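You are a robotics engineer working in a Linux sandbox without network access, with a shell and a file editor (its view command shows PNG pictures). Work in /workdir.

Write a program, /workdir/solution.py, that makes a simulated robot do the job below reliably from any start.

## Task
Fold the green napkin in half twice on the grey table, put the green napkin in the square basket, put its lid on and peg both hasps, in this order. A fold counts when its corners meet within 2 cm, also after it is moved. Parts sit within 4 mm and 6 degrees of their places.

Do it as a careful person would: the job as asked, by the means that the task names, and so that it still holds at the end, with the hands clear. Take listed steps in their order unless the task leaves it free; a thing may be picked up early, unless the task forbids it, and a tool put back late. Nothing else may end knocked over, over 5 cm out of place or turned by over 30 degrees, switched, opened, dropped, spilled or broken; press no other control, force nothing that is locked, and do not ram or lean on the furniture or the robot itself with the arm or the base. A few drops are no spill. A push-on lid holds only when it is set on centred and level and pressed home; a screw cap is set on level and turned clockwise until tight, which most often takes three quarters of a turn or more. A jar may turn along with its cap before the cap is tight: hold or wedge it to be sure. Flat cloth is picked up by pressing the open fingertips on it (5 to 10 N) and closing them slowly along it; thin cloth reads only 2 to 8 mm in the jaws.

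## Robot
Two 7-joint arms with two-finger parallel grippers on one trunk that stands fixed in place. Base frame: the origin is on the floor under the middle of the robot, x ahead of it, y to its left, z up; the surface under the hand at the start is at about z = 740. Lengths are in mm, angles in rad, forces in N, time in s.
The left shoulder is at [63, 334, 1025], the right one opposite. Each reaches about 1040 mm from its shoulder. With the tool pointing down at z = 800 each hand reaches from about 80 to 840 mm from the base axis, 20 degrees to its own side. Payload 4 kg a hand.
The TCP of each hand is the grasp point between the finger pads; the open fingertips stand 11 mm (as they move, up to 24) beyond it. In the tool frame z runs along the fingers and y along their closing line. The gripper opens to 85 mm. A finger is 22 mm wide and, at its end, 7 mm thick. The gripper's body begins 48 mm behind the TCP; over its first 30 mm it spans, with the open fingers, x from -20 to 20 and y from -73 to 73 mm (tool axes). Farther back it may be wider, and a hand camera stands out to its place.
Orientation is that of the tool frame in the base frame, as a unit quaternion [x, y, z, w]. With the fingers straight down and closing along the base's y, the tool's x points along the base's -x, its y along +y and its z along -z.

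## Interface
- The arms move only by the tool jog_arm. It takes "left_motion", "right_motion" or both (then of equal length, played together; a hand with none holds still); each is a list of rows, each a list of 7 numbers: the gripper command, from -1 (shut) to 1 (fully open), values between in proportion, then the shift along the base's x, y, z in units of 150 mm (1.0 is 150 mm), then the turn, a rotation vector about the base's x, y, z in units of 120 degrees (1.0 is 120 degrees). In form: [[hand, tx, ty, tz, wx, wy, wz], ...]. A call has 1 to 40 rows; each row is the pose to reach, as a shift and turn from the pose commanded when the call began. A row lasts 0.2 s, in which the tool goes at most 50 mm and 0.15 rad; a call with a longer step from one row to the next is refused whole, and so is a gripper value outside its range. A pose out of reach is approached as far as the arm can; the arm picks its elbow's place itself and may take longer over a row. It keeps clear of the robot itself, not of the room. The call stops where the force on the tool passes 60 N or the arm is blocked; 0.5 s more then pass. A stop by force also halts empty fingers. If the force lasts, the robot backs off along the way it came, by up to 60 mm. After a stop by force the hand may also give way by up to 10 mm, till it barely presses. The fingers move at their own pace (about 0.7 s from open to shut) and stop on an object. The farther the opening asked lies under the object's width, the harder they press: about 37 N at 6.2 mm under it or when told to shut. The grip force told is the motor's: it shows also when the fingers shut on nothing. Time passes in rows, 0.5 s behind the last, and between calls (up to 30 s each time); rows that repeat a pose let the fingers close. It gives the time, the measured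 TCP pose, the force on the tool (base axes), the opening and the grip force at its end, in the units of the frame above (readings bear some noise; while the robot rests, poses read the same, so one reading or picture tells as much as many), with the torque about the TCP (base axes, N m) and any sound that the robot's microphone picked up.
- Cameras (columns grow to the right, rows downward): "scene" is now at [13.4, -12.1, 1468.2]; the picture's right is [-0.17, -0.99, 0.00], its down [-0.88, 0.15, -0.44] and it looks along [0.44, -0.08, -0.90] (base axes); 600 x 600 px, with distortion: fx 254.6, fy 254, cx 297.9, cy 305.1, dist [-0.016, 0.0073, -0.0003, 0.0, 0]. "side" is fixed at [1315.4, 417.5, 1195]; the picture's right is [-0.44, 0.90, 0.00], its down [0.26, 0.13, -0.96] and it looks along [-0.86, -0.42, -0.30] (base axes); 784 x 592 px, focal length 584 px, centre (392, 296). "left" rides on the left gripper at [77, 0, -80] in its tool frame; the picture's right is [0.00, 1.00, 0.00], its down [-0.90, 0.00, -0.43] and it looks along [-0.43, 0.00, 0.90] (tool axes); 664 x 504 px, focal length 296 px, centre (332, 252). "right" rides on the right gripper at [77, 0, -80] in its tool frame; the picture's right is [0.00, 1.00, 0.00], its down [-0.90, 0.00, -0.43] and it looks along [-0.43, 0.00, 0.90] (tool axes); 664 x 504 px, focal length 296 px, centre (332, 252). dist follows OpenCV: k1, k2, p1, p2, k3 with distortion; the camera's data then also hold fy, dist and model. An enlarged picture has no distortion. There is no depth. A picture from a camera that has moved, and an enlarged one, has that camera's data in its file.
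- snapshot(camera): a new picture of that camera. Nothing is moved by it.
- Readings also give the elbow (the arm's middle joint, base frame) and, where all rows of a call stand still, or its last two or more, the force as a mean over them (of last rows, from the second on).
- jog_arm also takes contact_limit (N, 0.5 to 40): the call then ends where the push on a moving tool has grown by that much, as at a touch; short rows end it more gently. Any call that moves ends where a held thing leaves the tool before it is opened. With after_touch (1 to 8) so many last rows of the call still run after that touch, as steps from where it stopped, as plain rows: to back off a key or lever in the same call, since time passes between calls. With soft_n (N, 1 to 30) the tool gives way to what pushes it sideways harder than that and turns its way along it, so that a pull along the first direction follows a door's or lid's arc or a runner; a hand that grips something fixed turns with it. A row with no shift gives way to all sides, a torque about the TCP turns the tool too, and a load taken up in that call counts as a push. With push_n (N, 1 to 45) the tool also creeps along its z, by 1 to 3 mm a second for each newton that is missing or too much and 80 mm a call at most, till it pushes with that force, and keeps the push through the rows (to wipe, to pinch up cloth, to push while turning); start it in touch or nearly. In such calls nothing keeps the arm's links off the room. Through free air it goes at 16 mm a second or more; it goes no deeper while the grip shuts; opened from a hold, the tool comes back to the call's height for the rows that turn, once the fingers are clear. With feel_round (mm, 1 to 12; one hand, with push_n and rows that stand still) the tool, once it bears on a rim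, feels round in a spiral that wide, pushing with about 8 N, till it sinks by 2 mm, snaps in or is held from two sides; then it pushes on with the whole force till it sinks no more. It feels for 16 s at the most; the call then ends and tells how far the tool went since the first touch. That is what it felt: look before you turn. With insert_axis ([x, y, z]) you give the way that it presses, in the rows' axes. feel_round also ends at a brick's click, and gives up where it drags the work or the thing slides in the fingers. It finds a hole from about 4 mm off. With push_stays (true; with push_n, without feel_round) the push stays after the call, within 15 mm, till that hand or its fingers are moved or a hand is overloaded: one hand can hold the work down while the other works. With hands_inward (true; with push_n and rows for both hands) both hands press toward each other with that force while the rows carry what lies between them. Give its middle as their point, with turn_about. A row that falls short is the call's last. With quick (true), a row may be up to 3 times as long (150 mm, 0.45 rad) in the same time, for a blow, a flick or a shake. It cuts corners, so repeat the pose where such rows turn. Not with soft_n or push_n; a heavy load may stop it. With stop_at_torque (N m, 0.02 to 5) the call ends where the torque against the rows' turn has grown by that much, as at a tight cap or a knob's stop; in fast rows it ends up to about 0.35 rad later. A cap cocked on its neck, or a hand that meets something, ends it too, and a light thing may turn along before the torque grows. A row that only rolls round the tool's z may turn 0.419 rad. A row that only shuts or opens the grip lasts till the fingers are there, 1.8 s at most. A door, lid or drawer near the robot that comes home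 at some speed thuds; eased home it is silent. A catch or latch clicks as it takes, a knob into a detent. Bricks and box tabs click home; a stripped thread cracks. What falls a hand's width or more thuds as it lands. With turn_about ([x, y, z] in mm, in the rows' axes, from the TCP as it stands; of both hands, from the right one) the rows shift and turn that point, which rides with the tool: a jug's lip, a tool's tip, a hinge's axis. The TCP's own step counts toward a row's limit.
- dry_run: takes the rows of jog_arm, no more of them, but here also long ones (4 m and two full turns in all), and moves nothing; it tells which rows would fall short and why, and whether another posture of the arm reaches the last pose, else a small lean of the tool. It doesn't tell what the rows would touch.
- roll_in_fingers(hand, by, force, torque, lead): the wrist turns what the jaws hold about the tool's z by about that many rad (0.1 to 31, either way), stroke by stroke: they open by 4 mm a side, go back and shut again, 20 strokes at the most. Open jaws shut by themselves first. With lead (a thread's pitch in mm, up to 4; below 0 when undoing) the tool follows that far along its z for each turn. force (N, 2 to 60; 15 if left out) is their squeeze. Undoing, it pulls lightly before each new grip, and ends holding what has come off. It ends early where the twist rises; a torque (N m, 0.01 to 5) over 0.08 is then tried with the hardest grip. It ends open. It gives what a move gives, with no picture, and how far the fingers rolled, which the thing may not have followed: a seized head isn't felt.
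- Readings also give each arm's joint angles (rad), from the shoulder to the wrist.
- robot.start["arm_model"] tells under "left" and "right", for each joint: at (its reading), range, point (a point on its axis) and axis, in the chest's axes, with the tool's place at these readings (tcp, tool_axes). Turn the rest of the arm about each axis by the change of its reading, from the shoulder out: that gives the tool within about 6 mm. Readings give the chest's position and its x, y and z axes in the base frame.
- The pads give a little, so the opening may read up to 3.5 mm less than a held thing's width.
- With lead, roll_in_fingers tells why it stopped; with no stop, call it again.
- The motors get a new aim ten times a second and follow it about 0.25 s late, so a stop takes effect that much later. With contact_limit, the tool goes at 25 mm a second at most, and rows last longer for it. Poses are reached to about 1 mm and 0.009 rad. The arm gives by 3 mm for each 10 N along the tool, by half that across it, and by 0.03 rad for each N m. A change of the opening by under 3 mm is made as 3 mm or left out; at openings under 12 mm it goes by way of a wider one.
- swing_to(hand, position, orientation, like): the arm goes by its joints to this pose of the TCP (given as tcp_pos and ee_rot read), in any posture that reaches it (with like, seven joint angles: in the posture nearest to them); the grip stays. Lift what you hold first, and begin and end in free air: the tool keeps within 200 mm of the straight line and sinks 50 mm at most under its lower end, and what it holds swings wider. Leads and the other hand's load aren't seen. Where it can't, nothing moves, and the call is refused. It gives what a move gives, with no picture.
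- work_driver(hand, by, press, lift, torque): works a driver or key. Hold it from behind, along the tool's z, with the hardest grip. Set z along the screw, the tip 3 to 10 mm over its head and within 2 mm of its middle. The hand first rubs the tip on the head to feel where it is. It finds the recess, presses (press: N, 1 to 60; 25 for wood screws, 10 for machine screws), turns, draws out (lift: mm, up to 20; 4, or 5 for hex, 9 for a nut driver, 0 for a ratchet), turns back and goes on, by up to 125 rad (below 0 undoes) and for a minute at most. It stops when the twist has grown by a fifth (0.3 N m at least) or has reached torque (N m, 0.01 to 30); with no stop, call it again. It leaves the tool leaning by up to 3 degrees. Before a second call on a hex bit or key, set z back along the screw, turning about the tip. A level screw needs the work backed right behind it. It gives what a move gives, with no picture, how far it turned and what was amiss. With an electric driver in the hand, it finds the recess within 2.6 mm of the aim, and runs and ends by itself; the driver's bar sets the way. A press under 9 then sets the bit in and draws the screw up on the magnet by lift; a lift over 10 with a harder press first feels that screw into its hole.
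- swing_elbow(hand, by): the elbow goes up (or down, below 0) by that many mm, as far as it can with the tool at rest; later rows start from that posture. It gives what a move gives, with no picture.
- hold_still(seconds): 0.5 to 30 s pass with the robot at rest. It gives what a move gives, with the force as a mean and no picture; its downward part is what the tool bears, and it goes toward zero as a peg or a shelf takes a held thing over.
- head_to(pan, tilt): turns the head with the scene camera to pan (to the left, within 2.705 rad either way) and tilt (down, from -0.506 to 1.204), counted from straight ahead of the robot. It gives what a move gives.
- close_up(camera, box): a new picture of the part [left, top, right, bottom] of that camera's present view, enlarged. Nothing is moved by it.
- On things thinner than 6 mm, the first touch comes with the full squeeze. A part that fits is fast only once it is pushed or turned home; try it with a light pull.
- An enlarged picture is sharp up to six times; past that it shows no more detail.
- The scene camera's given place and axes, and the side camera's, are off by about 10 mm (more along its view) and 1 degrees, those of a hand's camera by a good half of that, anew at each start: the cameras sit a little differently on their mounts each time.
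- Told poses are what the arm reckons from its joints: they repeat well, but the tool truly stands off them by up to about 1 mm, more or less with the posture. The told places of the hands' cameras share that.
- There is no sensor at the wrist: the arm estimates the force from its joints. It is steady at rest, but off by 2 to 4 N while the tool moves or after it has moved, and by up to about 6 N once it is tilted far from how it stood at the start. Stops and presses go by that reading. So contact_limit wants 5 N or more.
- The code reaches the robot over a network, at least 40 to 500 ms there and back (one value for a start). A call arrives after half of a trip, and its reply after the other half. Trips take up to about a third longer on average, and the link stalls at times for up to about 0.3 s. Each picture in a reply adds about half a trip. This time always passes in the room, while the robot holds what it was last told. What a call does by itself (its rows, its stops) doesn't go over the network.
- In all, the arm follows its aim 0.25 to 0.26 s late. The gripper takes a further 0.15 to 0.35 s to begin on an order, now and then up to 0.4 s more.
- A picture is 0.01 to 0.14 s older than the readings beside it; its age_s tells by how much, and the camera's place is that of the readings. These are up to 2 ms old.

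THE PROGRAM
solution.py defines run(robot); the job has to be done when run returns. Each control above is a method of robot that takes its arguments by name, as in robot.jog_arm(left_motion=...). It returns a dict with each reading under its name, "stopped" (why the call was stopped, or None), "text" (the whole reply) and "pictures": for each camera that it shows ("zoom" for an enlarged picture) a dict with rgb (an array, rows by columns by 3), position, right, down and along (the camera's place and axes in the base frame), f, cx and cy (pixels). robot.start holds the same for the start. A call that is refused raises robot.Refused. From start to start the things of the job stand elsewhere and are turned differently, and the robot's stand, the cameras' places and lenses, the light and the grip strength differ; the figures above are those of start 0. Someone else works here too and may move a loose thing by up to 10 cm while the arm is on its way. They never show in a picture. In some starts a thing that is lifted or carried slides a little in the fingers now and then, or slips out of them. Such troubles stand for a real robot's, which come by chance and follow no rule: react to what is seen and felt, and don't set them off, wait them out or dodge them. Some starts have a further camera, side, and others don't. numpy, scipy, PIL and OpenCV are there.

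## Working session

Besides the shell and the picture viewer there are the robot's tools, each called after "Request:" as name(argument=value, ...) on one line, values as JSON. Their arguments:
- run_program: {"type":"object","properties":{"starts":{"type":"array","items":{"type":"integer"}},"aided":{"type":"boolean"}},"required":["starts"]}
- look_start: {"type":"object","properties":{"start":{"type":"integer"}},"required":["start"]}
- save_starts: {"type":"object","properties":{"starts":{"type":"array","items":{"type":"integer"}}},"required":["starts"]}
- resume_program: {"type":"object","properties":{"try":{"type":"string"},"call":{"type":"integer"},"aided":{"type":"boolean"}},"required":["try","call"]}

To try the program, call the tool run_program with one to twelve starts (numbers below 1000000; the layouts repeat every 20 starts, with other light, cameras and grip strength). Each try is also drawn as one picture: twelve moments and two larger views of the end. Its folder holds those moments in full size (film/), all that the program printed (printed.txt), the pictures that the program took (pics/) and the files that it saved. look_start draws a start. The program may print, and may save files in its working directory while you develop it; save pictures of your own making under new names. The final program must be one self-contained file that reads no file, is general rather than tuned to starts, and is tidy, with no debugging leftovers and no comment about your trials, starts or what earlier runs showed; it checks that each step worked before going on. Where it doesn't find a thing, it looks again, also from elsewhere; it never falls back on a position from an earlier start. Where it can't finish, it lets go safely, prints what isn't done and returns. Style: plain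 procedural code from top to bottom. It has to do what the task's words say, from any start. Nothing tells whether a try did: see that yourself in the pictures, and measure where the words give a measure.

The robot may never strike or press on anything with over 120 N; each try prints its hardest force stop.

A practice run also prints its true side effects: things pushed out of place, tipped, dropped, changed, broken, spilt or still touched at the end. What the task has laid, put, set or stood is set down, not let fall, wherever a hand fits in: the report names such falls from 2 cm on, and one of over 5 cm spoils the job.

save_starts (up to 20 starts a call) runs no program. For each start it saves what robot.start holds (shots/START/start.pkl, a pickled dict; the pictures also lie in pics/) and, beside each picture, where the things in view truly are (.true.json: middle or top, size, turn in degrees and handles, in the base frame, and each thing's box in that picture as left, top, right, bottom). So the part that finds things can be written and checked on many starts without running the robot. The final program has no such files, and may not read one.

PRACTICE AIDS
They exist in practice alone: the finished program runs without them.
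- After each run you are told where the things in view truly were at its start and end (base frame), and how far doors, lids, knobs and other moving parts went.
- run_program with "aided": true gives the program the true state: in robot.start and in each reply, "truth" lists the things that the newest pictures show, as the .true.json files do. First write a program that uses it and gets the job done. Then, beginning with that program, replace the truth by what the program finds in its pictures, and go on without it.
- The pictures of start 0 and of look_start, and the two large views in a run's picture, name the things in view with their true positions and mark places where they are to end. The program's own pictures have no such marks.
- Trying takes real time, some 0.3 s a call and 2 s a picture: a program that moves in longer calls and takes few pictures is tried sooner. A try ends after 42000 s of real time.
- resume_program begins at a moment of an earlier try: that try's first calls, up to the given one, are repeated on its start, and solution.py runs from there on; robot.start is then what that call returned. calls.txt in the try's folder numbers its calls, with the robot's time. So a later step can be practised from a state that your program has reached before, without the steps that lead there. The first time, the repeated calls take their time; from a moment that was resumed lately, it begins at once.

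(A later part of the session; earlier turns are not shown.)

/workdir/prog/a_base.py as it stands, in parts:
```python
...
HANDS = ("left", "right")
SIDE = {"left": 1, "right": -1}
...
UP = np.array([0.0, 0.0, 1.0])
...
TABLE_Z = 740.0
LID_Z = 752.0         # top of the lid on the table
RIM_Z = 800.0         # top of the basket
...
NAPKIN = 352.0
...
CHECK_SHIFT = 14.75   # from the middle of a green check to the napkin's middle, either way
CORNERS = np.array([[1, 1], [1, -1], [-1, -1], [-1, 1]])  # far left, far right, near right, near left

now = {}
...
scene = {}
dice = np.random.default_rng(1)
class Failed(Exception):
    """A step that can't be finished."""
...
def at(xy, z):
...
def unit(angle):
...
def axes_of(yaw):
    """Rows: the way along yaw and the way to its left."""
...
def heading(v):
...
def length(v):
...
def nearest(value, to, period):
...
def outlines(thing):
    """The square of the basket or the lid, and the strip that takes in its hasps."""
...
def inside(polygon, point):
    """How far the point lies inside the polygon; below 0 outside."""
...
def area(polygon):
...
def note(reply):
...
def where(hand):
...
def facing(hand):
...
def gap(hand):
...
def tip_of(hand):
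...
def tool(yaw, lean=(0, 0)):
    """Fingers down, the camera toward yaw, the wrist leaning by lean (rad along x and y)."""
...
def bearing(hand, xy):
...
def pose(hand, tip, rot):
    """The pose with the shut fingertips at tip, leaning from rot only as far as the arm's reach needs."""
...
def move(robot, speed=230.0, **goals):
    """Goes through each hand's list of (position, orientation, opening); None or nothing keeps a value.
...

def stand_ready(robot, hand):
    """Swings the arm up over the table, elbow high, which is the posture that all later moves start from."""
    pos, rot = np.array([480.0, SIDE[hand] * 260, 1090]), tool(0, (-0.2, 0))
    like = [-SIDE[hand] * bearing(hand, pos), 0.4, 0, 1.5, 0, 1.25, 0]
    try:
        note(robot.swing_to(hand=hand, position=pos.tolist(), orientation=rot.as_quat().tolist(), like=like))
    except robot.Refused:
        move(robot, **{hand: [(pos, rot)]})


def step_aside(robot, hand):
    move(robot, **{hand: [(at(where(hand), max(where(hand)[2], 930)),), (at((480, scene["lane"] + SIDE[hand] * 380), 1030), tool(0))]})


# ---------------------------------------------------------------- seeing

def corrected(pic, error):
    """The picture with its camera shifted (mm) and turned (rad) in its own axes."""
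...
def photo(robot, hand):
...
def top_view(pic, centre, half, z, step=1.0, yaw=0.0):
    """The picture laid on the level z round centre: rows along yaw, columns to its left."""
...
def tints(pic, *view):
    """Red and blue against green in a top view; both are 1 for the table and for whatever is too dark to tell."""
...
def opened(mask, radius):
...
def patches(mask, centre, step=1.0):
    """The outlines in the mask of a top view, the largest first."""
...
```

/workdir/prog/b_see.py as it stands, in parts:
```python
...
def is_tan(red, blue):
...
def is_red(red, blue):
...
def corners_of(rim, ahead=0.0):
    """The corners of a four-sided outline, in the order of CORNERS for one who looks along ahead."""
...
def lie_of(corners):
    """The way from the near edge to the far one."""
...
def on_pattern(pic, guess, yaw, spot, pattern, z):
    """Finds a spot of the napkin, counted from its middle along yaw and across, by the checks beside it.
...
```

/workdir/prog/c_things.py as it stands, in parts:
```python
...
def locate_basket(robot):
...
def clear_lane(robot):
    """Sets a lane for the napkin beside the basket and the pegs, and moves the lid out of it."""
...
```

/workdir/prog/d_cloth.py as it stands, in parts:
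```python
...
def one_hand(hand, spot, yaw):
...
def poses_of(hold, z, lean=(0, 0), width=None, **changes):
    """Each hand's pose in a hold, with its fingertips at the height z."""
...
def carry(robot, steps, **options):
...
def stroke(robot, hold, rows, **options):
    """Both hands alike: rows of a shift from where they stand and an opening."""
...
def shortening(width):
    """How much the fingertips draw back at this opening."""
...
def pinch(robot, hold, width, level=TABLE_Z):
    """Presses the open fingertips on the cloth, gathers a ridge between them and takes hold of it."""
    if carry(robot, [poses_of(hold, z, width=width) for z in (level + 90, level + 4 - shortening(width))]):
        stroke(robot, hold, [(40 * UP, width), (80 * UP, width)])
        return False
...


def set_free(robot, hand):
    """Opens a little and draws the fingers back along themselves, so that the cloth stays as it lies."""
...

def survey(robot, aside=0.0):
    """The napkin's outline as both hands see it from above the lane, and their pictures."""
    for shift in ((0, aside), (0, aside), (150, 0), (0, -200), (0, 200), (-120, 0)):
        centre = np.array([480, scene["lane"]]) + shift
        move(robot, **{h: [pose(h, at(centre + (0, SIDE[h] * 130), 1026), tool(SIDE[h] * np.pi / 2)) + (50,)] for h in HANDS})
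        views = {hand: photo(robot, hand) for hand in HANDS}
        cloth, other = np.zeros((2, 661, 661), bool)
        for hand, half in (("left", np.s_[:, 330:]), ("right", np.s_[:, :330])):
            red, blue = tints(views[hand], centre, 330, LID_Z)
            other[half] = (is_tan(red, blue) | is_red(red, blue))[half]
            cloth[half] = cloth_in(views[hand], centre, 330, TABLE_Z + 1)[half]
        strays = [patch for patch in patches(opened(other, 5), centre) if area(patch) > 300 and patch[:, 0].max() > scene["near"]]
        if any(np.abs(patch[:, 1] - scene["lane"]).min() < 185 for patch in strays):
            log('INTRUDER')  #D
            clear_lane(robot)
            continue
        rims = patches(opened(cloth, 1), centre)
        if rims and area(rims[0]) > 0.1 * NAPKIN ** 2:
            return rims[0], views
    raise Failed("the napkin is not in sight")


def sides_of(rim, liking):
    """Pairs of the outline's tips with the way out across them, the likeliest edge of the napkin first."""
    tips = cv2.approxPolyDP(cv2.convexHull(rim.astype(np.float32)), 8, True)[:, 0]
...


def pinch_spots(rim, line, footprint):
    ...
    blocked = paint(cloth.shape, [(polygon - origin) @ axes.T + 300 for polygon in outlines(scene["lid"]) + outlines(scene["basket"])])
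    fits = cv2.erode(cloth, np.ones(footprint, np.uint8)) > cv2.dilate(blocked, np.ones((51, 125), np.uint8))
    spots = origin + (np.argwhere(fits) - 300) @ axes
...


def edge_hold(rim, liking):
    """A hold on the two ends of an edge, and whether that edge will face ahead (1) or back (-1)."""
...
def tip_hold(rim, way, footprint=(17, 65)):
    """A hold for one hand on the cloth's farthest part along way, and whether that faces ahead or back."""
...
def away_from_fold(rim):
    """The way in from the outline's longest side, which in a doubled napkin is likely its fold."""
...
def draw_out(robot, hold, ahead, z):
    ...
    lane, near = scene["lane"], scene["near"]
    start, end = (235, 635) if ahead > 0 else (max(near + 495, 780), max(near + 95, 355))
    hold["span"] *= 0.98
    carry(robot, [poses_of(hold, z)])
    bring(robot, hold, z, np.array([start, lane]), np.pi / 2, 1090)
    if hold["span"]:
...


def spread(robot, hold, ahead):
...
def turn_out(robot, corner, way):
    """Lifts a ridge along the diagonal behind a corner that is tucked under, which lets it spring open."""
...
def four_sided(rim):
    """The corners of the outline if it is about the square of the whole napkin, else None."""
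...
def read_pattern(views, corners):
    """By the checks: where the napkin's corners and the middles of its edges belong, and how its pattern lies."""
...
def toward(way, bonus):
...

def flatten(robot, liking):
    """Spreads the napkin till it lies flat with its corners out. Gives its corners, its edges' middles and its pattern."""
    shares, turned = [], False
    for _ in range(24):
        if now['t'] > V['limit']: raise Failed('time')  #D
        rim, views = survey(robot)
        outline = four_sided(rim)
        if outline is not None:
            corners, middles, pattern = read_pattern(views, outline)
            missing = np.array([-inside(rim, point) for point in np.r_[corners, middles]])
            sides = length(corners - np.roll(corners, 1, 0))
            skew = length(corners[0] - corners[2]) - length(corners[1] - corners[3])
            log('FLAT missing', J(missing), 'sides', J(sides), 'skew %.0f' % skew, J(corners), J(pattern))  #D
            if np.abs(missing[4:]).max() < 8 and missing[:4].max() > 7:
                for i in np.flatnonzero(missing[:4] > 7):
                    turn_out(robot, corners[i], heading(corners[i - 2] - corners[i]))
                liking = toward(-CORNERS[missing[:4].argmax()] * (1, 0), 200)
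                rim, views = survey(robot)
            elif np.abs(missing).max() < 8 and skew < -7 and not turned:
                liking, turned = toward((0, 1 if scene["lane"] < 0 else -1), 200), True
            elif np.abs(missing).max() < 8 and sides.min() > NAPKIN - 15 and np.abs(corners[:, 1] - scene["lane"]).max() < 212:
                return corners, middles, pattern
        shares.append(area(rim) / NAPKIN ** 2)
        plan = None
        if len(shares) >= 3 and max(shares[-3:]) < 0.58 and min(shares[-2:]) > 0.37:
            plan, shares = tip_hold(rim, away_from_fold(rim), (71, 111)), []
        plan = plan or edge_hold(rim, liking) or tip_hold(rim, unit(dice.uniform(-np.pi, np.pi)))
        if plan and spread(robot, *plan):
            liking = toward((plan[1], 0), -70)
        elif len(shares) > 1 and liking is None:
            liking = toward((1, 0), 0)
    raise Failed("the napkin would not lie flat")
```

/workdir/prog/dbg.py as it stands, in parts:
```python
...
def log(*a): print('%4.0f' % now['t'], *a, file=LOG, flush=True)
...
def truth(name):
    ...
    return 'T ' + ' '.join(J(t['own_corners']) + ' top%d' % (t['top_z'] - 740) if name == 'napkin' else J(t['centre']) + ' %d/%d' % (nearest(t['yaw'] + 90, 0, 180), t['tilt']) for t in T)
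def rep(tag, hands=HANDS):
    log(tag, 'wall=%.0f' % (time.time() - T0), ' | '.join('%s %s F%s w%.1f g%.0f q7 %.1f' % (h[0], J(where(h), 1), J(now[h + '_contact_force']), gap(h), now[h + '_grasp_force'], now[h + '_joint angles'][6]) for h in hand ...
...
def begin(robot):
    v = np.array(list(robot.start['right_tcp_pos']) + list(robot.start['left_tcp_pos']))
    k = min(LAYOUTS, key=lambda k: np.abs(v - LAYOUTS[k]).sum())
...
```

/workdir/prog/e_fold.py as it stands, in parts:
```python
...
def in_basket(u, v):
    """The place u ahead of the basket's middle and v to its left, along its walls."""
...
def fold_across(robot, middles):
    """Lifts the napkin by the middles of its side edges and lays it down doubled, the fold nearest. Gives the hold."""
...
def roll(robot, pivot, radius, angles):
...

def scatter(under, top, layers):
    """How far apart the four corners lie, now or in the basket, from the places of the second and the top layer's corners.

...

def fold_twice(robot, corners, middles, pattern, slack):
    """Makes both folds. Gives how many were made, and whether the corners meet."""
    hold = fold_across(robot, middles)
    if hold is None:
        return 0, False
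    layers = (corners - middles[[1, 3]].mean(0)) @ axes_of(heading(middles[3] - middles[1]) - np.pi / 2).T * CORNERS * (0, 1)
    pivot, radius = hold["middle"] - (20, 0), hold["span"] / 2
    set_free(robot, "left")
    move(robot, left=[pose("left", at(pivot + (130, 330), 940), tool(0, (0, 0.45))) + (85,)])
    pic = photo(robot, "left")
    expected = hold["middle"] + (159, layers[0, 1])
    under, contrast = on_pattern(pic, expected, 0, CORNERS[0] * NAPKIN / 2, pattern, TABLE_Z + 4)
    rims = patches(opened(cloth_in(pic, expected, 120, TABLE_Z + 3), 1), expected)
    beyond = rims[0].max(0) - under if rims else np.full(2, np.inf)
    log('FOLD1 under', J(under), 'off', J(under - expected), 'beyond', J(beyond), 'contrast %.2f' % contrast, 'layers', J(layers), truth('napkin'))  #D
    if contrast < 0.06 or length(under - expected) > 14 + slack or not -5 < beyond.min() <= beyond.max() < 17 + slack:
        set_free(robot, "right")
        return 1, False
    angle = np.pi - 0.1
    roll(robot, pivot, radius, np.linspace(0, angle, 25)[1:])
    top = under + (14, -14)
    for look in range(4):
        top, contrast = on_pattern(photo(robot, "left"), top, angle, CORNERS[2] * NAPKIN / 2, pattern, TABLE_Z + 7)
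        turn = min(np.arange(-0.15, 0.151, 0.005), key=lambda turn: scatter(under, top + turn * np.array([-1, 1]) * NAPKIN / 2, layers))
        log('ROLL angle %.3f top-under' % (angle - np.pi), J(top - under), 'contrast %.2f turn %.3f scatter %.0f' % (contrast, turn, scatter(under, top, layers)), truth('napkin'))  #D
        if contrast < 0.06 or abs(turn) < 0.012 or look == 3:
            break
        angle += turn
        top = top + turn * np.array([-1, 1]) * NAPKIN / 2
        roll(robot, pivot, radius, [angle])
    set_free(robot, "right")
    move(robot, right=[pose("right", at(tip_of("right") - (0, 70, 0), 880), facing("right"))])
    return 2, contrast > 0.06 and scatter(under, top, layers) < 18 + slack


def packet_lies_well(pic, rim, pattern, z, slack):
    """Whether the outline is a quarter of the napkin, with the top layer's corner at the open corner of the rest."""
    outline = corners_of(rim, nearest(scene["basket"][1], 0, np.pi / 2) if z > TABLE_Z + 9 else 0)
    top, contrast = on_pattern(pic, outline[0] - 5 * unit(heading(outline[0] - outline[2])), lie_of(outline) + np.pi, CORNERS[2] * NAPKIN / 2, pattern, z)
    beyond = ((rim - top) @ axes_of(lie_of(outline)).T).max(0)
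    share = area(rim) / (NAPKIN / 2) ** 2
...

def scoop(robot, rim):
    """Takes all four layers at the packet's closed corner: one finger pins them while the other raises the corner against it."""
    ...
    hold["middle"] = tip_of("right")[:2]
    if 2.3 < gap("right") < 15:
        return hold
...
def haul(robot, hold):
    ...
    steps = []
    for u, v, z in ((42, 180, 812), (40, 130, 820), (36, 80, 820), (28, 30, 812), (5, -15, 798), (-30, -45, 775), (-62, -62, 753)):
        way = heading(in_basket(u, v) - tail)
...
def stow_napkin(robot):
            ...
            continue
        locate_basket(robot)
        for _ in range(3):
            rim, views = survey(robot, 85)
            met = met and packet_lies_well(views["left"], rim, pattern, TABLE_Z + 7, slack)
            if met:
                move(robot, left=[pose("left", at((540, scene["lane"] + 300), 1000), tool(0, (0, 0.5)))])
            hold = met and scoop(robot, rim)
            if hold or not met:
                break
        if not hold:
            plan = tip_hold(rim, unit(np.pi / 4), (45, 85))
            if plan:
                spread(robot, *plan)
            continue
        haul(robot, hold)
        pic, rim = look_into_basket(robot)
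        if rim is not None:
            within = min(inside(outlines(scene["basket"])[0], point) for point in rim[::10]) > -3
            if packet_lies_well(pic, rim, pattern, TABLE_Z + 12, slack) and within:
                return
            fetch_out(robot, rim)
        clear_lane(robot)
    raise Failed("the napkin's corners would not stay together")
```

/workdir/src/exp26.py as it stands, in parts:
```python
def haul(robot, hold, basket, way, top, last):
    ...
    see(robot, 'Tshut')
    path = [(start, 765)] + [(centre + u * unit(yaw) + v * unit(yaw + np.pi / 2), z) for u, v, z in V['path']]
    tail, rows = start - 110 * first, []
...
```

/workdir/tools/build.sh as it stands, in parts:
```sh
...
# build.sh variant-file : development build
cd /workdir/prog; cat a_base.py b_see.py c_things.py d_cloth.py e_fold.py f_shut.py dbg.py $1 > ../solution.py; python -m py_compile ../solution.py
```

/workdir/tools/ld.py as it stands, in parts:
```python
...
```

View /workdir/v/a.jpg

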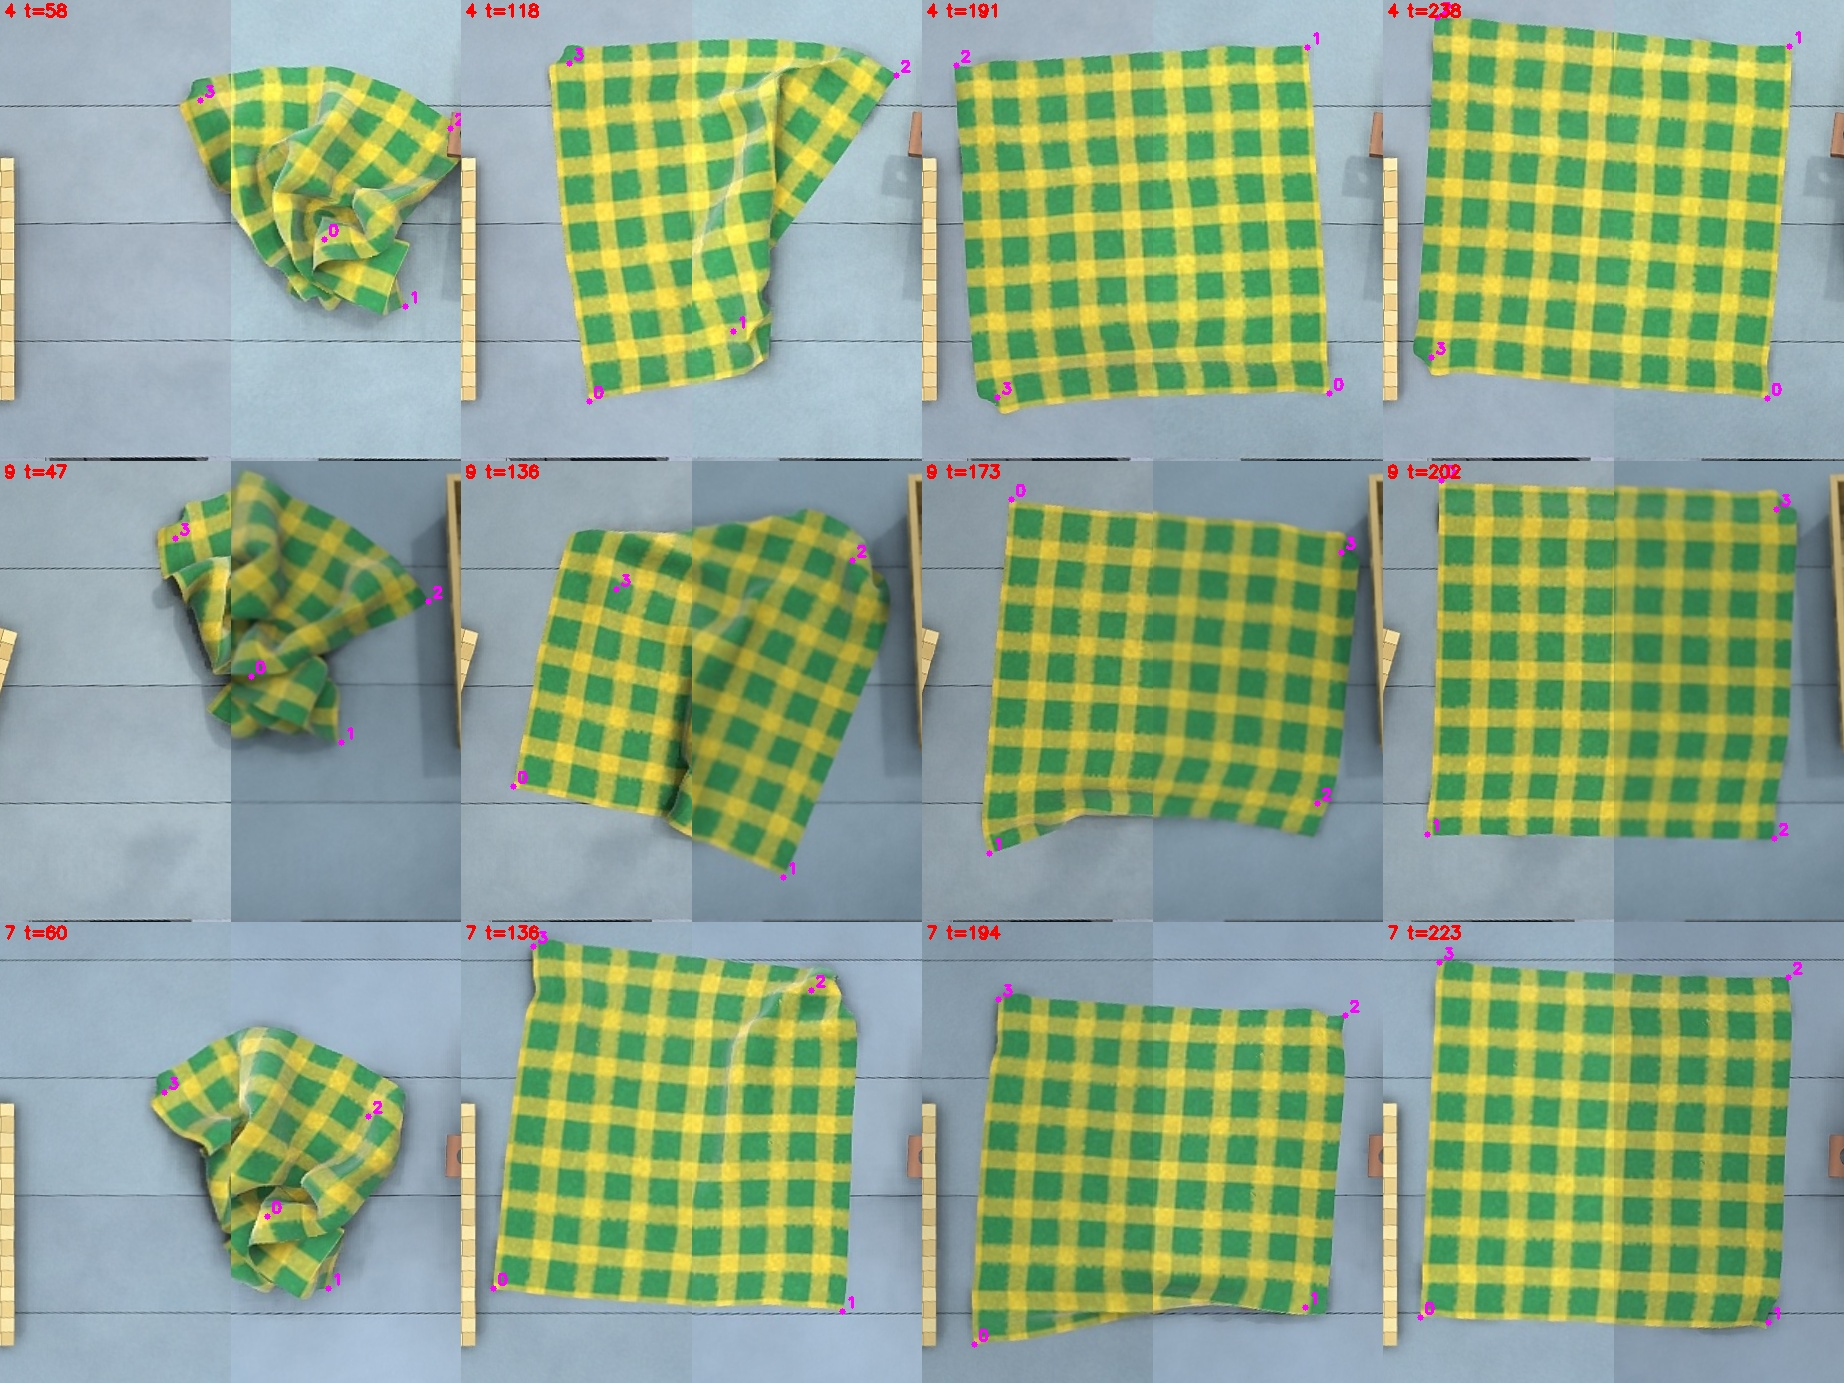

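```bash
cd /workdir; python - <<'E'
exec(open('/workdir/tools/new.py').read())
ims=[]
for s in (0,1,2,3,4,5,7,9,12,14,15,19):
    v,st=surveys('044',s)[0]; oc=np.array(tr(st)['own_corners']); c=oc[3,:2]
    im=np.ascontiguousarray(top_view(v['left'],c,60,742,1/3)[::-1,::-1]); mark(im,c,60,c,(255,0,255),1/3)
    ims.append(label(im,f'{s} {J(oc[3])}'))
grid(ims,4,'/workdir/v/a.jpg')
E
```

```text
(no output)
```

View /workdir/v/a.jpg

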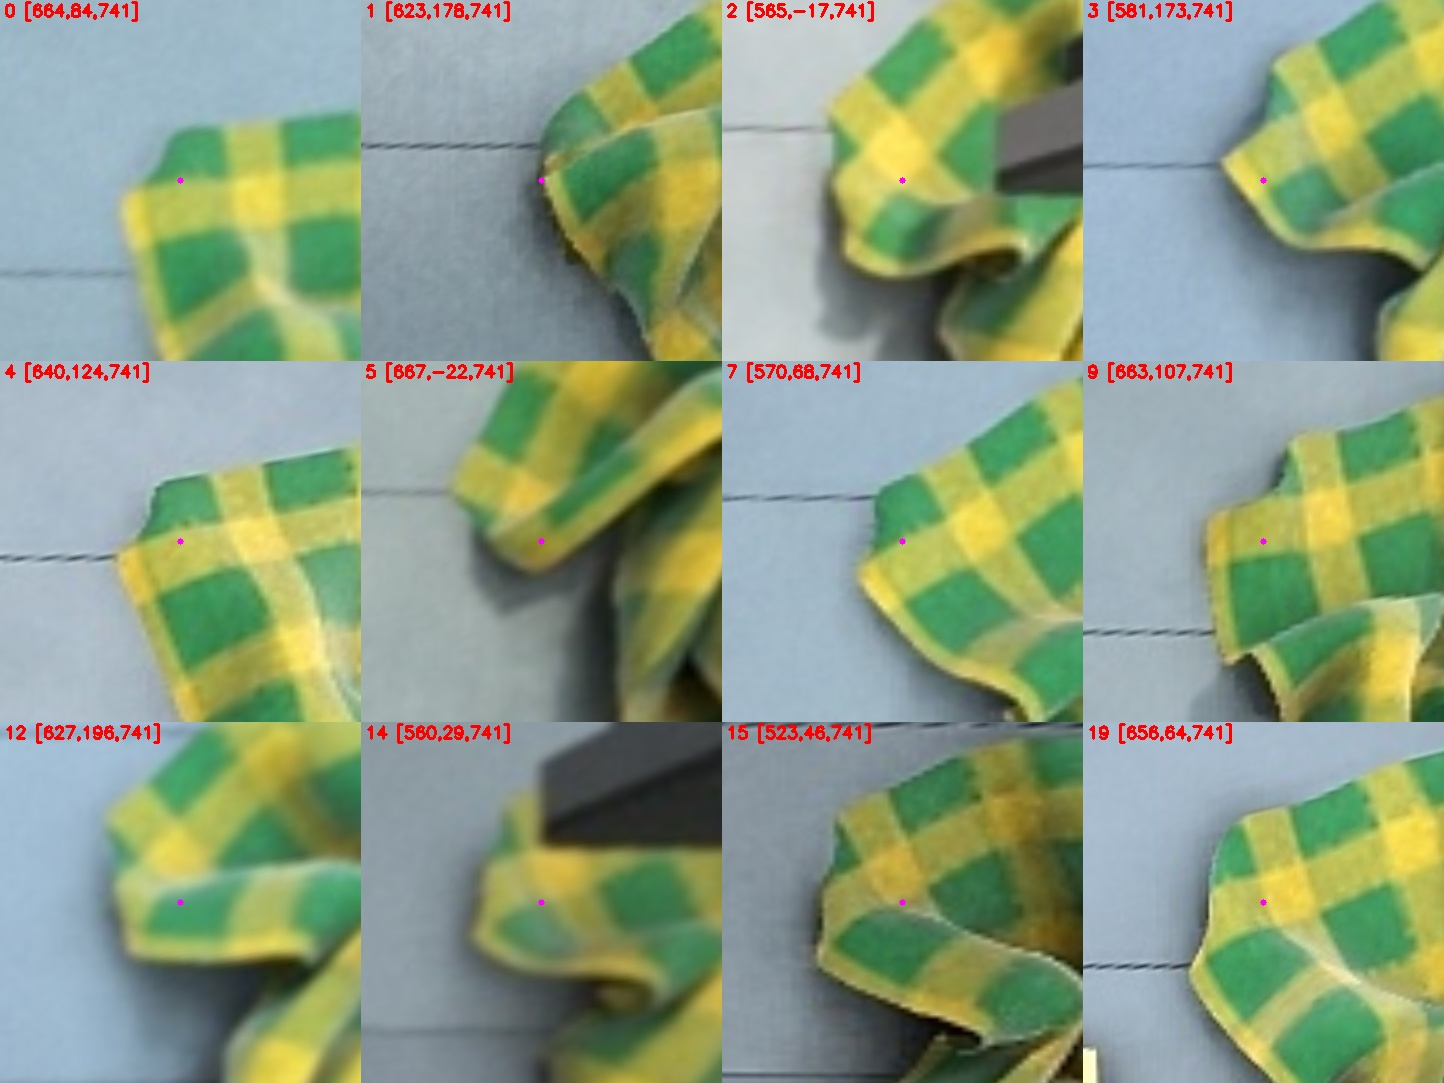

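```bash
cd /workdir; sed -n 193,199p src/cloth5.py; for f in $(grep -l "FIX\|DWELL\|dwell" runs/0[23]*/log.txt runs/04[0-3]*/log.txt); do echo "$f: $(grep -E "FIX|EARS|DWELL|dwell" $f | sed -E 's/FIX ([0-9-]+) ([0-9]+) \[.*\] /F\1,\2:/; s/EARS //' | tr -d ' ' | tr '\n' ' ' | cut -c1-330)"; done; grep -n "'fix'\|fix=" src/exp*.py src/chain*.py | cut -c1-200 | head
```

```text
def dwell(robot, hand):
    for n in range(V['dwell'] + 1):
        snap(robot, hand, tag='air'); c = C()
        if c[3, 2] > 850: return
        log('AIR', n, (c[3] - c[2]).round(), (c[3] - c[0]).round(), np.linalg.norm(c[3] - c[[2, 0]], axis=1).round(), np.linalg.norm(c[1] - c[[2, 0]], axis=1).round())
        if n < V['dwell']: note(robot.hold_still(seconds=3))

runs/033_start0/log.txt: layout{'k':0,'flip':0,'dwell':3,'fix':[(30,44),(20,50),(45,50)],'fixes':0,'scoop':(35,0,0),'top':825,'tilt':0.35} [-1,2,0,18] F30,44:45.0 F30,44:45.0 F30,44:45.0 [0,2,0,3] 
runs/033_start1/log.txt: layout{'k':1,'flip':1,'dwell':0,'fix':[(30,44),(20,50),(45,50)],'fixes':0,'scoop':(35,0,0),'top':845,'tilt':0.35} [4,3,4,0] 
runs/033_start10/log.txt: layout{'k':10,'flip':1,'dwell':0,'fix':[(30,44),(20,50),(45,50)],'fixes':3,'scoop':(40,5,0),'top':845,'tilt':0.55} [0,1,5,21] F30,44:46.0 F30,44:45.0 F30,44:45.0 [12,2,4,0] F20,50:54.0 F20,50:54.0 F20,50:54.0 [5,5,2,1] 
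runs/033_start12/log.txt: layout{'k':12,'flip':0,'dwell':3,'fix':[(30,44),(20,50),(45,50)],'fixes':4,'scoop':(40,5,0),'top':830,'tilt':0.35} [4,20,1,1] F20,50:38.0 F20,50:37.0 F20,50:37.0 
runs/033_start13/log.txt: layout{'k':13,'flip':1,'dwell':0,'fix':[(30,44),(20,50),(45,50)],'fixes':4,'scoop':(50,0,1),'top':825,'tilt':0.35} [7,3,1,1] 
runs/033_start16/log.txt: layout{'k':16,'flip':0,'dwell':3,'fix':[(30,44),(20,50),(45,50)],'fixes':5,'scoop':(50,0,1),'top':845,'tilt':0.55} [4,0,1,2] 
runs/033_start19/log.txt: layout{'k':19,'flip':1,'dwell':0,'fix':[(30,44),(20,50),(45,50)],'fixes':5,'scoop':(50,0,1),'top':830,'tilt':0.55} [2,3,3,-1] 
runs/033_start3/log.txt: layout{'k':3,'flip':0,'dwell':3,'fix':[(30,44),(20,50),(45,50)],'fixes':1,'scoop':(35,0,0),'top':830,'tilt':0.55} [2,0,1,0] 
runs/033_start4/log.txt: layout{'k':4,'flip':1,'dwell':0,'fix':[(30,44),(20,50),(45,50)],'fixes':1,'scoop':(48,0,0),'top':825,'tilt':0.55} 
runs/033_start6/log.txt: layout{'k':6,'flip':0,'dwell':3,'fix':[(30,44),(20,50),(45,50)],'fixes':2,'scoop':(48,0,0),'top':845,'tilt':0.35} [4,2,1,4] 
runs/033_start8/log.txt: layout{'k':8,'flip':1,'dwell':0,'fix':[(30,44),(20,50),(45,50)],'fixes':2,'scoop':(48,0,0),'top':830,'tilt':0.35} [0,7,0,17] F45,50:403.0 F45,50:403.0 F45,50:403.0 [1,6,0,18] F30,44:414.0 F30,44:414.0 F30,44:414.0 [0,6,0,4] 
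runs/033_start9/log.txt: layout{'k':9,'flip':0,'dwell':3,'fix':[(30,44),(20,50),(45,50)],'fixes':3,'scoop':(40,5,0),'top':825,'tilt':0.55} [17,6,3,3] F30,44:43.0 F30,44:43.0 F30,44:43.0 
src/exp19.py:5:    V.update(flip=v % 2, dwell=0 if v % 2 else 3, fix=[(30, 44), (20, 50), (45, 50)], fixes=v // 2, scoop=[(35, 0, 0), (48, 0, 0), (40, 5, 0), (50, 0, 1)][v // 3], top=[825, 845, 830][v
```

```bash
cd /workdir; awk '$1>=140 && $1<=160' runs/044_start15/log.txt | cut -c1-220; grep -n "" runs/044_start15/calls.txt | sed -n '88,100p' | cut -c1-200; python - <<'E'
exec(open('/workdir/tools/new.py').read())
for s in (0,1,2,3,4,5,7,9,12,14,15,19):
    out=[]
    for v,st in surveys('044',s):
        sc=st['scene']; c=(np.array(st['left_tcp_pos'][:2])-(0,130))
        tan,red=np.zeros((2,661,661),bool)
        for hand, half in (("left", np.s_[:, 330:]), ("right", np.s_[:, :330])):
            r,b=tints(v[hand],c,330,LID_Z); tan[half]=is_tan(r,b)[half]; red[half]=is_red(r,b)[half]
        ps=[p for p in patches(opened(tan,14)|opened(red,6),c) if p[:,0].max()>sc['near']]
        out.append(int(min([np.abs(p[:,1]-sc['lane']).min() for p in ps]+[999])))
    print(s,out)
E
```

```text
 141 LOCATE basket 800.0 [471.9,-258.3] 80.3 side 239.4 seen 0.99 T [472,-259,770] 80/0
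 143 PEGS [[295,-369],[273,-224]] T [274,-224,760] -33/0 [296,-369,760] 2/0
 147 LOCATE lid 752.0 [426.5,446.1] 0.3 side 237.2 seen 1.00 T [427,444,759] 0/0
 150 SHAPE area 0.30 [-114,-133,-131,-159] stray 53 T [[391,26,741],[311,-36,741],[484,-93,741],[531,51,741]] top63
 150 HOLD ('left', 'right') [497,-15] span 140 line 1.09 {'right'} 1.0
 154 stopped stopped in row 9 (right hand): the force on the tool passed its limit at 60 N (the readings are from after the stop); th
 158 INTRUDER
88:88 150.3 s jog_arm
89:89 150.4 s snapshot
90:90 150.6 s snapshot
91:91 153.6 s jog_arm
92:92 155.3 s jog_arm
93:93 157.6 s jog_arm
94:94 157.7 s snapshot
95:95 157.9 s snapshot
96:96 161.0 s jog_arm
97:97 161.2 s snapshot
98:98 162.9 s jog_arm
99:99 163.1 s snapshot
100:100 167.1 s jog_arm
0 [214, 213, 213, 214, 213, 214, 201, 213, 213, 213, 201, 213, 214, 213, 201, 213, 214, 213, 200, 213, 213, 214, 201, 213, 214, 213, 200]
1 [213, 213, 213, 212, 214, 213, 213, 213, 213, 214, 214, 200]
2 [212, 213, 215, 215, 213, 213, 216, 214, 211]
3 [214, 213, 214, 200, 213, 213]
4 [215, 215, 215, 215, 214, 214, 225, 214, 214, 215, 215, 215, 215, 214, 215, 215, 214, 215]
5 [213, 213, 214, 223, 212, 213, 210, 213, 213, 213, 213, 212, 213, 214]
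7 [215, 215, 215, 216, 215, 215, 214, 215, 215, 215, 215, 216, 215, 215, 215, 215, 215]
9 [215, 215, 214, 201, 215, 214, 215, 215, 215, 214, 215, 215, 214, 200, 215, 215, 215, 214]
12 [210, 211, 210, 199, 212, 211]
14 [210, 211, 210, 216, 211, 210, 210, 210, 210, 211, 210, 219, 210, 210, 210, 217, 210, 211, 210, 218]
15 [215, 215, 215, 214, 214, 215, 215, 214, 215, 215, 215, 215, 211, 216, 216, 215, 216, 216, 216, 215, 217]
19 [214, 214, 215, 215, 214, 214, 214, 200, 212, 211]
```

```bash
cd /workdir; python - <<'E'
def sub(f,a,b,n=1):
    s=open('prog/'+f).read(); assert s.count(a)>=1,(f,a); open('prog/'+f,'w').write(s.replace(a,b) if n==0 else s.replace(a,b,n))
def between(f,a,b,new):
    s=open('prog/'+f).read(); i=s.index(a); j=s.index(b,i) if b else len(s); open('prog/'+f,'w').write(s[:i]+new+s[j:])
open('tools/ed.py','w').write('''def sub(f,a,b,n=1):
    s=open('/workdir/prog/'+f).read(); assert s.count(a)>=1,(f,a); open('/workdir/prog/'+f,'w').write(s.replace(a,b) if n==0 else s.replace(a,b,n))
def between(f,a,b,new):
    s=open('/workdir/prog/'+f).read(); i=s.index(a); j=s.index(b,i) if b else len(s); open('/workdir/prog/'+f,'w').write(s[:i]+new+s[j:])
''')
between('a_base.py','def stand_ready','def step_aside','''def stand_ready(robot, hand):
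    """Swings the arm up over the table with its elbow high, unless it stands so. In that posture the arms have most room."""
    joints = now[hand + "_joint angles"]
    if joints[1] > 0.05 and abs(joints[2]) < 0.7 and abs(joints[4]) < 0.7:
        return
    log('SWING', hand, J(joints, 1))  #D
    pos, rot = np.array([530.0, SIDE[hand] * 310, 1060]), tool(0)
    if where(hand)[2] < 920:
        move(robot, **{hand: [pose(hand, at(tip_of(hand), 920), facing(hand))]})
    try:
        note(robot.swing_to(hand=hand, position=pos.tolist(), orientation=rot.as_quat().tolist(), like=[0, 0.4, 0, 1.4, 0, 1.3, 0]))
    except robot.Refused:
        log('REFUSED')  #D
        move(robot, **{hand: [(pos, rot)]})


''')
between('d_cloth.py','def survey','def sides_of','''def survey(robot, aside=0.0):
    """The napkin's outline as both hands see it from above the lane, and their pictures."""
    for shift in [(0, aside)] * 3 + [(150, 0), (0, -200), (0, 200), (-120, 0)]:
        centre = np.array([480, scene["lane"]]) + shift
        for hand in HANDS:
            stand_ready(robot, hand)
        move(robot, **{h: [pose(h, at(centre + (0, SIDE[h] * 130), 1026), tool(SIDE[h] * np.pi / 2)) + (50,)] for h in HANDS})
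        views = {hand: photo(robot, hand) for hand in HANDS}
        cloth, other = np.zeros((2, 661, 661), bool)
        for hand, half in (("left", np.s_[:, 330:]), ("right", np.s_[:, :330])):
            red, blue = tints(views[hand], centre, 330, LID_Z)
            other[half] = (opened(is_tan(red, blue), 14) | opened(is_red(red, blue), 6))[half]
            cloth[half] = cloth_in(views[hand], centre, 330, TABLE_Z + 1)[half]
        if any(np.abs(patch[:, 1] - scene["lane"]).min() < 185 and patch[:, 0].max() > scene["near"] for patch in patches(other, centre)):
            log('INTRUDER')  #D
            clear_lane(robot)
            continue
        rims = patches(opened(cloth, 1), centre)
        if rims and area(rims[0]) > 0.1 * NAPKIN ** 2:
            return rims[0], views
    raise Failed("the napkin is not in sight")


''')
sub('d_cloth.py','np.ones((51, 125), np.uint8)','np.ones((75, 135), np.uint8)')
sub('d_cloth.py','''    if carry(robot, [poses_of(hold, z, width=width) for z in (level + 90, level + 4 - shortening(width))]):
''','''    steps = [poses_of(hold, z, width=width) for z in (level + 90, level + 4 - shortening(width))]
    if carry(robot, steps) or any(length(where(hand) - goal[0]) > 25 for hand, goal in steps[1].items()):
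''')
sub('d_cloth.py','''    start, end = (235, 635) if ahead > 0 else (max(near + 495, 780), max(near + 95, 355))
''','''    start, end = (235, 635) if ahead > 0 else (max(near + 495, 780), max(near + 95, 355))
    if ahead > 0 and not hold["span"]:
        start, end = start + 90, end + 90
''')
between('d_cloth.py','def flatten',None,'''def flatten(robot, liking):
    """Spreads the napkin till it lies flat with its corners out. Gives its corners, its edges' middles and its pattern."""
    shares, turned, smooth = [], False, True
    for _ in range(30):
        if now['t'] > V['limit']: raise Failed('time')  #D
        rim, views = survey(robot)
        outline = four_sided(rim)
        if outline is not None:
            corners, middles, pattern = read_pattern(views, outline)
            missing = np.array([-inside(rim, point) for point in np.r_[corners, middles]])
            sides = length(corners - np.roll(corners, 1, 0))
            skew = length(corners[0] - corners[2]) - length(corners[1] - corners[3])
            log('FLAT missing', J(missing), 'sides', J(sides), 'skew %.0f' % skew, J(corners), J(pattern))  #D
            if np.abs(missing[4:]).max() < 8 and missing[:4].max() > 9:
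                i = missing[:4].argmax()
                turn_out(robot, corners[i], heading(corners[i - 2] - corners[i]))
                liking, smooth = toward(-CORNERS[i] * (1, 0), 200), False
                continue
            if smooth and np.abs(missing).max() < 9:
                if skew < -3 and not turned:
                    liking, turned = toward((0, 1 if scene["lane"] < 0 else -1), 200), True
                elif sides.min() > NAPKIN - 15 and np.abs(corners[:, 1] - scene["lane"]).max() < 212:
                    return corners, middles, pattern
        shares.append(area(rim) / NAPKIN ** 2)
        plan = None
        if len(shares) >= 3 and max(shares[-3:]) < 0.58 and min(shares[-2:]) > 0.37:
            plan, shares = tip_hold(rim, away_from_fold(rim), (71, 111)), []
        plan = plan or edge_hold(rim, liking) or tip_hold(rim, unit(dice.uniform(-np.pi, np.pi)))
        if plan and spread(robot, *plan):
            liking, smooth = toward((plan[1], 0), -70), True
        elif plan and (liking or len(shares) > 1):
            liking = toward(plan[1] * unit(plan[0]["line"] - np.pi / 2), -100)
    raise Failed("the napkin would not lie flat")
''')
between('e_fold.py','def scatter','def scoop','''def fold_twice(robot, corners, middles, pattern, slack):
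    """Makes both folds. Gives how many were made, and whether the layers lie near enough to be evened up."""
    hold = fold_across(robot, middles)
    if hold is None:
        return 0, False
    pivot, radius = hold["middle"] - (20, 0), hold["span"] / 2
    expected = hold["middle"] + (159, (corners[0] - middles[[1, 3]].mean(0)) @ unit(heading(middles[3] - middles[1])))
    set_free(robot, "left")
    move(robot, left=[pose("left", at(pivot + (130, 330), 940), tool(0, (0, 0.45))) + (85,)])
    pic = photo(robot, "left")
    under, contrast = on_pattern(pic, expected, 0, CORNERS[0] * NAPKIN / 2, pattern, TABLE_Z + 4)
    rims = patches(opened(cloth_in(pic, expected, 120, TABLE_Z + 3), 1), expected)
    beyond = rims[0].max(0) - under if rims else np.full(2, np.inf)
    log('FOLD1 under', J(under), 'off', J(under - expected), 'beyond', J(beyond), 'contrast %.2f' % contrast, truth('napkin'))  #D
    if contrast < 0.06 or length(under - expected) > 14 + slack or not -5 < beyond.min() <= beyond.max() < 17 + slack:
        set_free(robot, "right")
        return 1, False
    angle, top = np.pi - 0.1, under + OUTER_LAYER
    roll(robot, pivot, radius, np.linspace(0, angle, 25)[1:])
    for look in range(4):
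        top, contrast = on_pattern(photo(robot, "left"), top, angle, CORNERS[2] * NAPKIN / 2, pattern, TABLE_Z + 7)
        short_by = (top - under - OUTER_LAYER) @ (0.5, -0.5)
        log('ROLL angle %.3f top-under' % (angle - np.pi), J(top - under), 'contrast %.2f' % contrast, meet())  #D
        if contrast < 0.06 or abs(short_by) < 2.5 or look == 3:
            break
        angle += short_by / (NAPKIN / 2)
        top = top + (-short_by, short_by)
        roll(robot, pivot, radius, [angle])
    set_free(robot, "right")
    move(robot, right=[pose("right", at(tip_of("right") - (0, 70, 0), 900), facing("right"))])
    return 2, contrast > 0.06 and length(top - under - OUTER_LAYER) < 12 + slack


def top_layer(pic, rim, ahead, pattern, z):
    """The packet's lie, its top layer's corner and how far the rest stands out beyond that; None if it is no packet."""
    outline = corners_of(rim, ahead)
    lie = lie_of(outline)
    top, contrast = on_pattern(pic, outline[0] - 8 * unit(lie + np.pi / 4), lie + np.pi, CORNERS[2] * NAPKIN / 2, pattern, z)
    share, near = area(rim) / (NAPKIN / 2) ** 2, rim[length(rim - top) < 50]
    log('PACKET share %.2f contrast %.2f' % (share, contrast), 'top', J(top), 'lie %.2f' % lie, 'tip %.0f' % inside(rim, top), 'beyond', J(((near - top) @ axes_of(lie).T).max(0)) if len(near) else None, meet(lie))  #D
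    if 0.8 < share < 1.25 and contrast > 0.06 and len(near):
        return lie, top, ((near - top) @ axes_of(lie).T).max(0)
    return None


def nudge(robot, hand, spot, yaw, shift, level):
    """Presses the fingertips lightly on the top layer and slides it."""
    hold = one_hand(hand, spot, nearest(yaw, bearing(hand, spot), np.pi))
    if not carry(robot, [poses_of(hold, z, width=12) for z in (RIM_Z + 30, level + 6)]):
        stroke(robot, hold, [(at(s * shift, 0), 12) for s in (0, 0, 0, 0.25, 0.5, 0.75, 1, 1)], push_n=V['nudge'])
    rep('NUDGE ' + J(shift), [hand])  #D
    stroke(robot, hold, [(z * UP, 12) for z in (15, 50, 95)])


def even_up(robot, in_the_basket, pattern, slack):
    """Slides the top layer till the lower ones just show beside its corner. Gives the outline, and whether the corners meet."""
    level, ahead = (TABLE_Z + 5, nearest(scene["basket"][1], 0, np.pi / 2)) if in_the_basket else (TABLE_Z, 0)
    for look in range(4):
        if in_the_basket:
            pic, rim = look_into_basket(robot)
        else:
            rim, views = survey(robot, 85)
            pic = views["left"]
        found = rim is not None and top_layer(pic, rim, ahead, pattern, level + 7)
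        if not found:
            return rim, False
        lie, top, beyond = found
        shift = np.where(beyond > 3, beyond - 6, -6)
        if length(shift) < 5 or length(shift) > 30 or look == 3:
            break
        spot = top - 45 * unit(lie + np.pi / 4)
        if in_the_basket:
            spot = in_basket(*np.clip(axes_of(ahead) @ (spot - scene["basket"][0]), -62, 62))
        nudge(robot, "right" if in_the_basket else "left", spot, lie + V['nyaw'], shift @ axes_of(lie), level)
    return rim, length(beyond) < 18 + slack and inside(rim, top) > -8 - slack


''')
between('e_fold.py','        locate_basket(robot)\n        for _ in range(3):',None,'''        locate_basket(robot)
        hold = None
        for _ in range(3):
            rim, met = even_up(robot, False, pattern, slack) if met else (survey(robot, 85)[0], False)
            if met:
                move(robot, left=[pose("left", at((540, scene["lane"] + 300), 1000), tool(0, (0, 0.5)))])
                hold = scoop(robot, rim)
            if hold or not met:
                break
        if not hold:
            plan = tip_hold(rim, unit(np.pi / 4), (45, 85))
            if plan:
                spread(robot, *plan)
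            continue
        haul(robot, hold)
        rim, met = even_up(robot, True, pattern, slack)
        if met and min(inside(outlines(scene["basket"])[0], point) for point in rim[::10]) > -3:
            return
        if now['t'] > V['limit'] or attempt == V['attempts'] - 1: return  #D
        if rim is not None:
            fetch_out(robot, rim)
        clear_lane(robot)
    raise Failed("the napkin's corners would not stay together")
''')
sub('e_fold.py','((42, 180, 812), (40, 130, 820), (36, 80, 820), (28, 30, 812), (5, -15, 798), (-30, -45, 775), (-62, -62, 753))',"V['path']")
sub('e_fold.py','2.3 < gap("right") < 15','1.8 < gap("right") < 15')
sub('a_base.py','CORNERS = np.array',"OUTER_LAYER = np.array([11.0, -12.0])  # how far the second fold leaves the outer layer's corner from the inner ones\nCORNERS = np.array")
s=open('prog/dbg.py').read()
s=s.replace("def rep(",'''def meet(lie=0):
    T = [t for t in now.get('truth', []) if t['name'] == 'green napkin']
    if not T: return ''
    c = np.array(T[0]['own_corners'], float); d = length(c[:, None] - c).max(); d2 = length(c[:, None, :2] - c[:, :2]).max()
    if 'order' in V: c = c[V['order']]
    return 'MEET %.0f/%.0f D%s CBA ' % (d, d2, J(c[0])) + ' '.join(J([*(axes_of(lie) @ (p - c[0])[:2]), p[2] - c[0][2]]) for p in c[1:])
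def set_order(corners):
    T = [t for t in now.get('truth', []) if t['name'] == 'green napkin']
    if T: V['order'] = [int(length(np.array(T[0]['own_corners'])[:, :2] - corners[i]).argmin()) for i in (3, 0, 1, 2)]
def rep(''',1)
open('prog/dbg.py','w').write(s)
sub('e_fold.py','    hold = fold_across(robot, middles)\n','    set_order(corners)  #D\n    hold = fold_across(robot, middles)\n')
E
python - <<'E'
import numpy as np
def end(path,L,u0=45):
    pts=np.array([(u0,400),(u0,235)]+[p[:2] for p in path],float); tail=pts[0]+(0,L)
    for a,b in zip(pts,pts[1:]):
        for s in np.linspace(0,1,60): p=a+s*(b-a); d=(tail-p)/np.linalg.norm(tail-p); tail=p+L*d
    return round(np.arctan2(d[1],d[0])-np.pi/4,2)
old=((42,180,812),(40,130,820),(36,80,820),(28,30,812),(5,-15,798),(-30,-45,775),(-62,-62,753))
A=((44,180),(44,130),(42,80),(38,25),(22,-28),(-15,-58),(-70,-72))
B=((44,180),(44,130),(44,80),(44,20),(32,-35),(-10,-62),(-70,-72))
for L in (90,110,130,150,170): print(L,end(old,L),end(A,L),end(B,L))
E
```

```text
90 0.11 -0.05 -0.11
110 0.18 0.05 -0.0
130 0.23 0.13 0.08
150 0.28 0.19 0.15
170 0.33 0.24 0.21
```

Request:
save_starts(starts=[24,44,64,84,29,49,69,89,30,20,28,32])

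```text
shots/24: start.pkl, pics/000_scene.true.json, pics/000_right.true.json, pics/000_left.true.json, pics/000_side.true.json
shots/44: start.pkl, pics/000_scene.true.json, pics/000_right.true.json, pics/000_left.true.json, pics/000_side.true.json
shots/64: start.pkl, pics/000_scene.true.json, pics/000_right.true.json, pics/000_left.true.json, pics/000_side.true.json
shots/84: start.pkl, pics/000_scene.true.json, pics/000_right.true.json, pics/000_left.true.json, pics/000_side.true.json
shots/29: start.pkl, pics/000_scene.true.json, pics/000_right.true.json, pics/000_left.true.json, pics/000_side.true.json
shots/49: start.pkl, pics/000_scene.true.json, pics/000_right.true.json, pics/000_left.true.json, pics/000_side.true.json
shots/69: start.pkl, pics/000_scene.true.json, pics/000_right.true.json, pics/000_left.true.json, pics/000_side.true.json
shots/89: start.pkl, pics/000_scene.true.json, pics/000_right.true.json, pics/000_left.true.json, pics/000_side.true.json
shots/30: start.pkl, pics/000_scene.true.json, pics/000_right.true.json, pics/000_left.true.json, pics/000_side.true.json
shots/20: start.pkl, pics/000_scene.true.json, pics/000_right.true.json, pics/000_left.true.json, pics/000_side.true.json
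shots/28: start.pkl, pics/000_scene.true.json, pics/000_right.true.json, pics/000_left.true.json, pics/000_side.true.json
shots/32: start.pkl, pics/000_scene.true.json, pics/000_right.true.json, pics/000_left.true.json, pics/000_side.true.json
```

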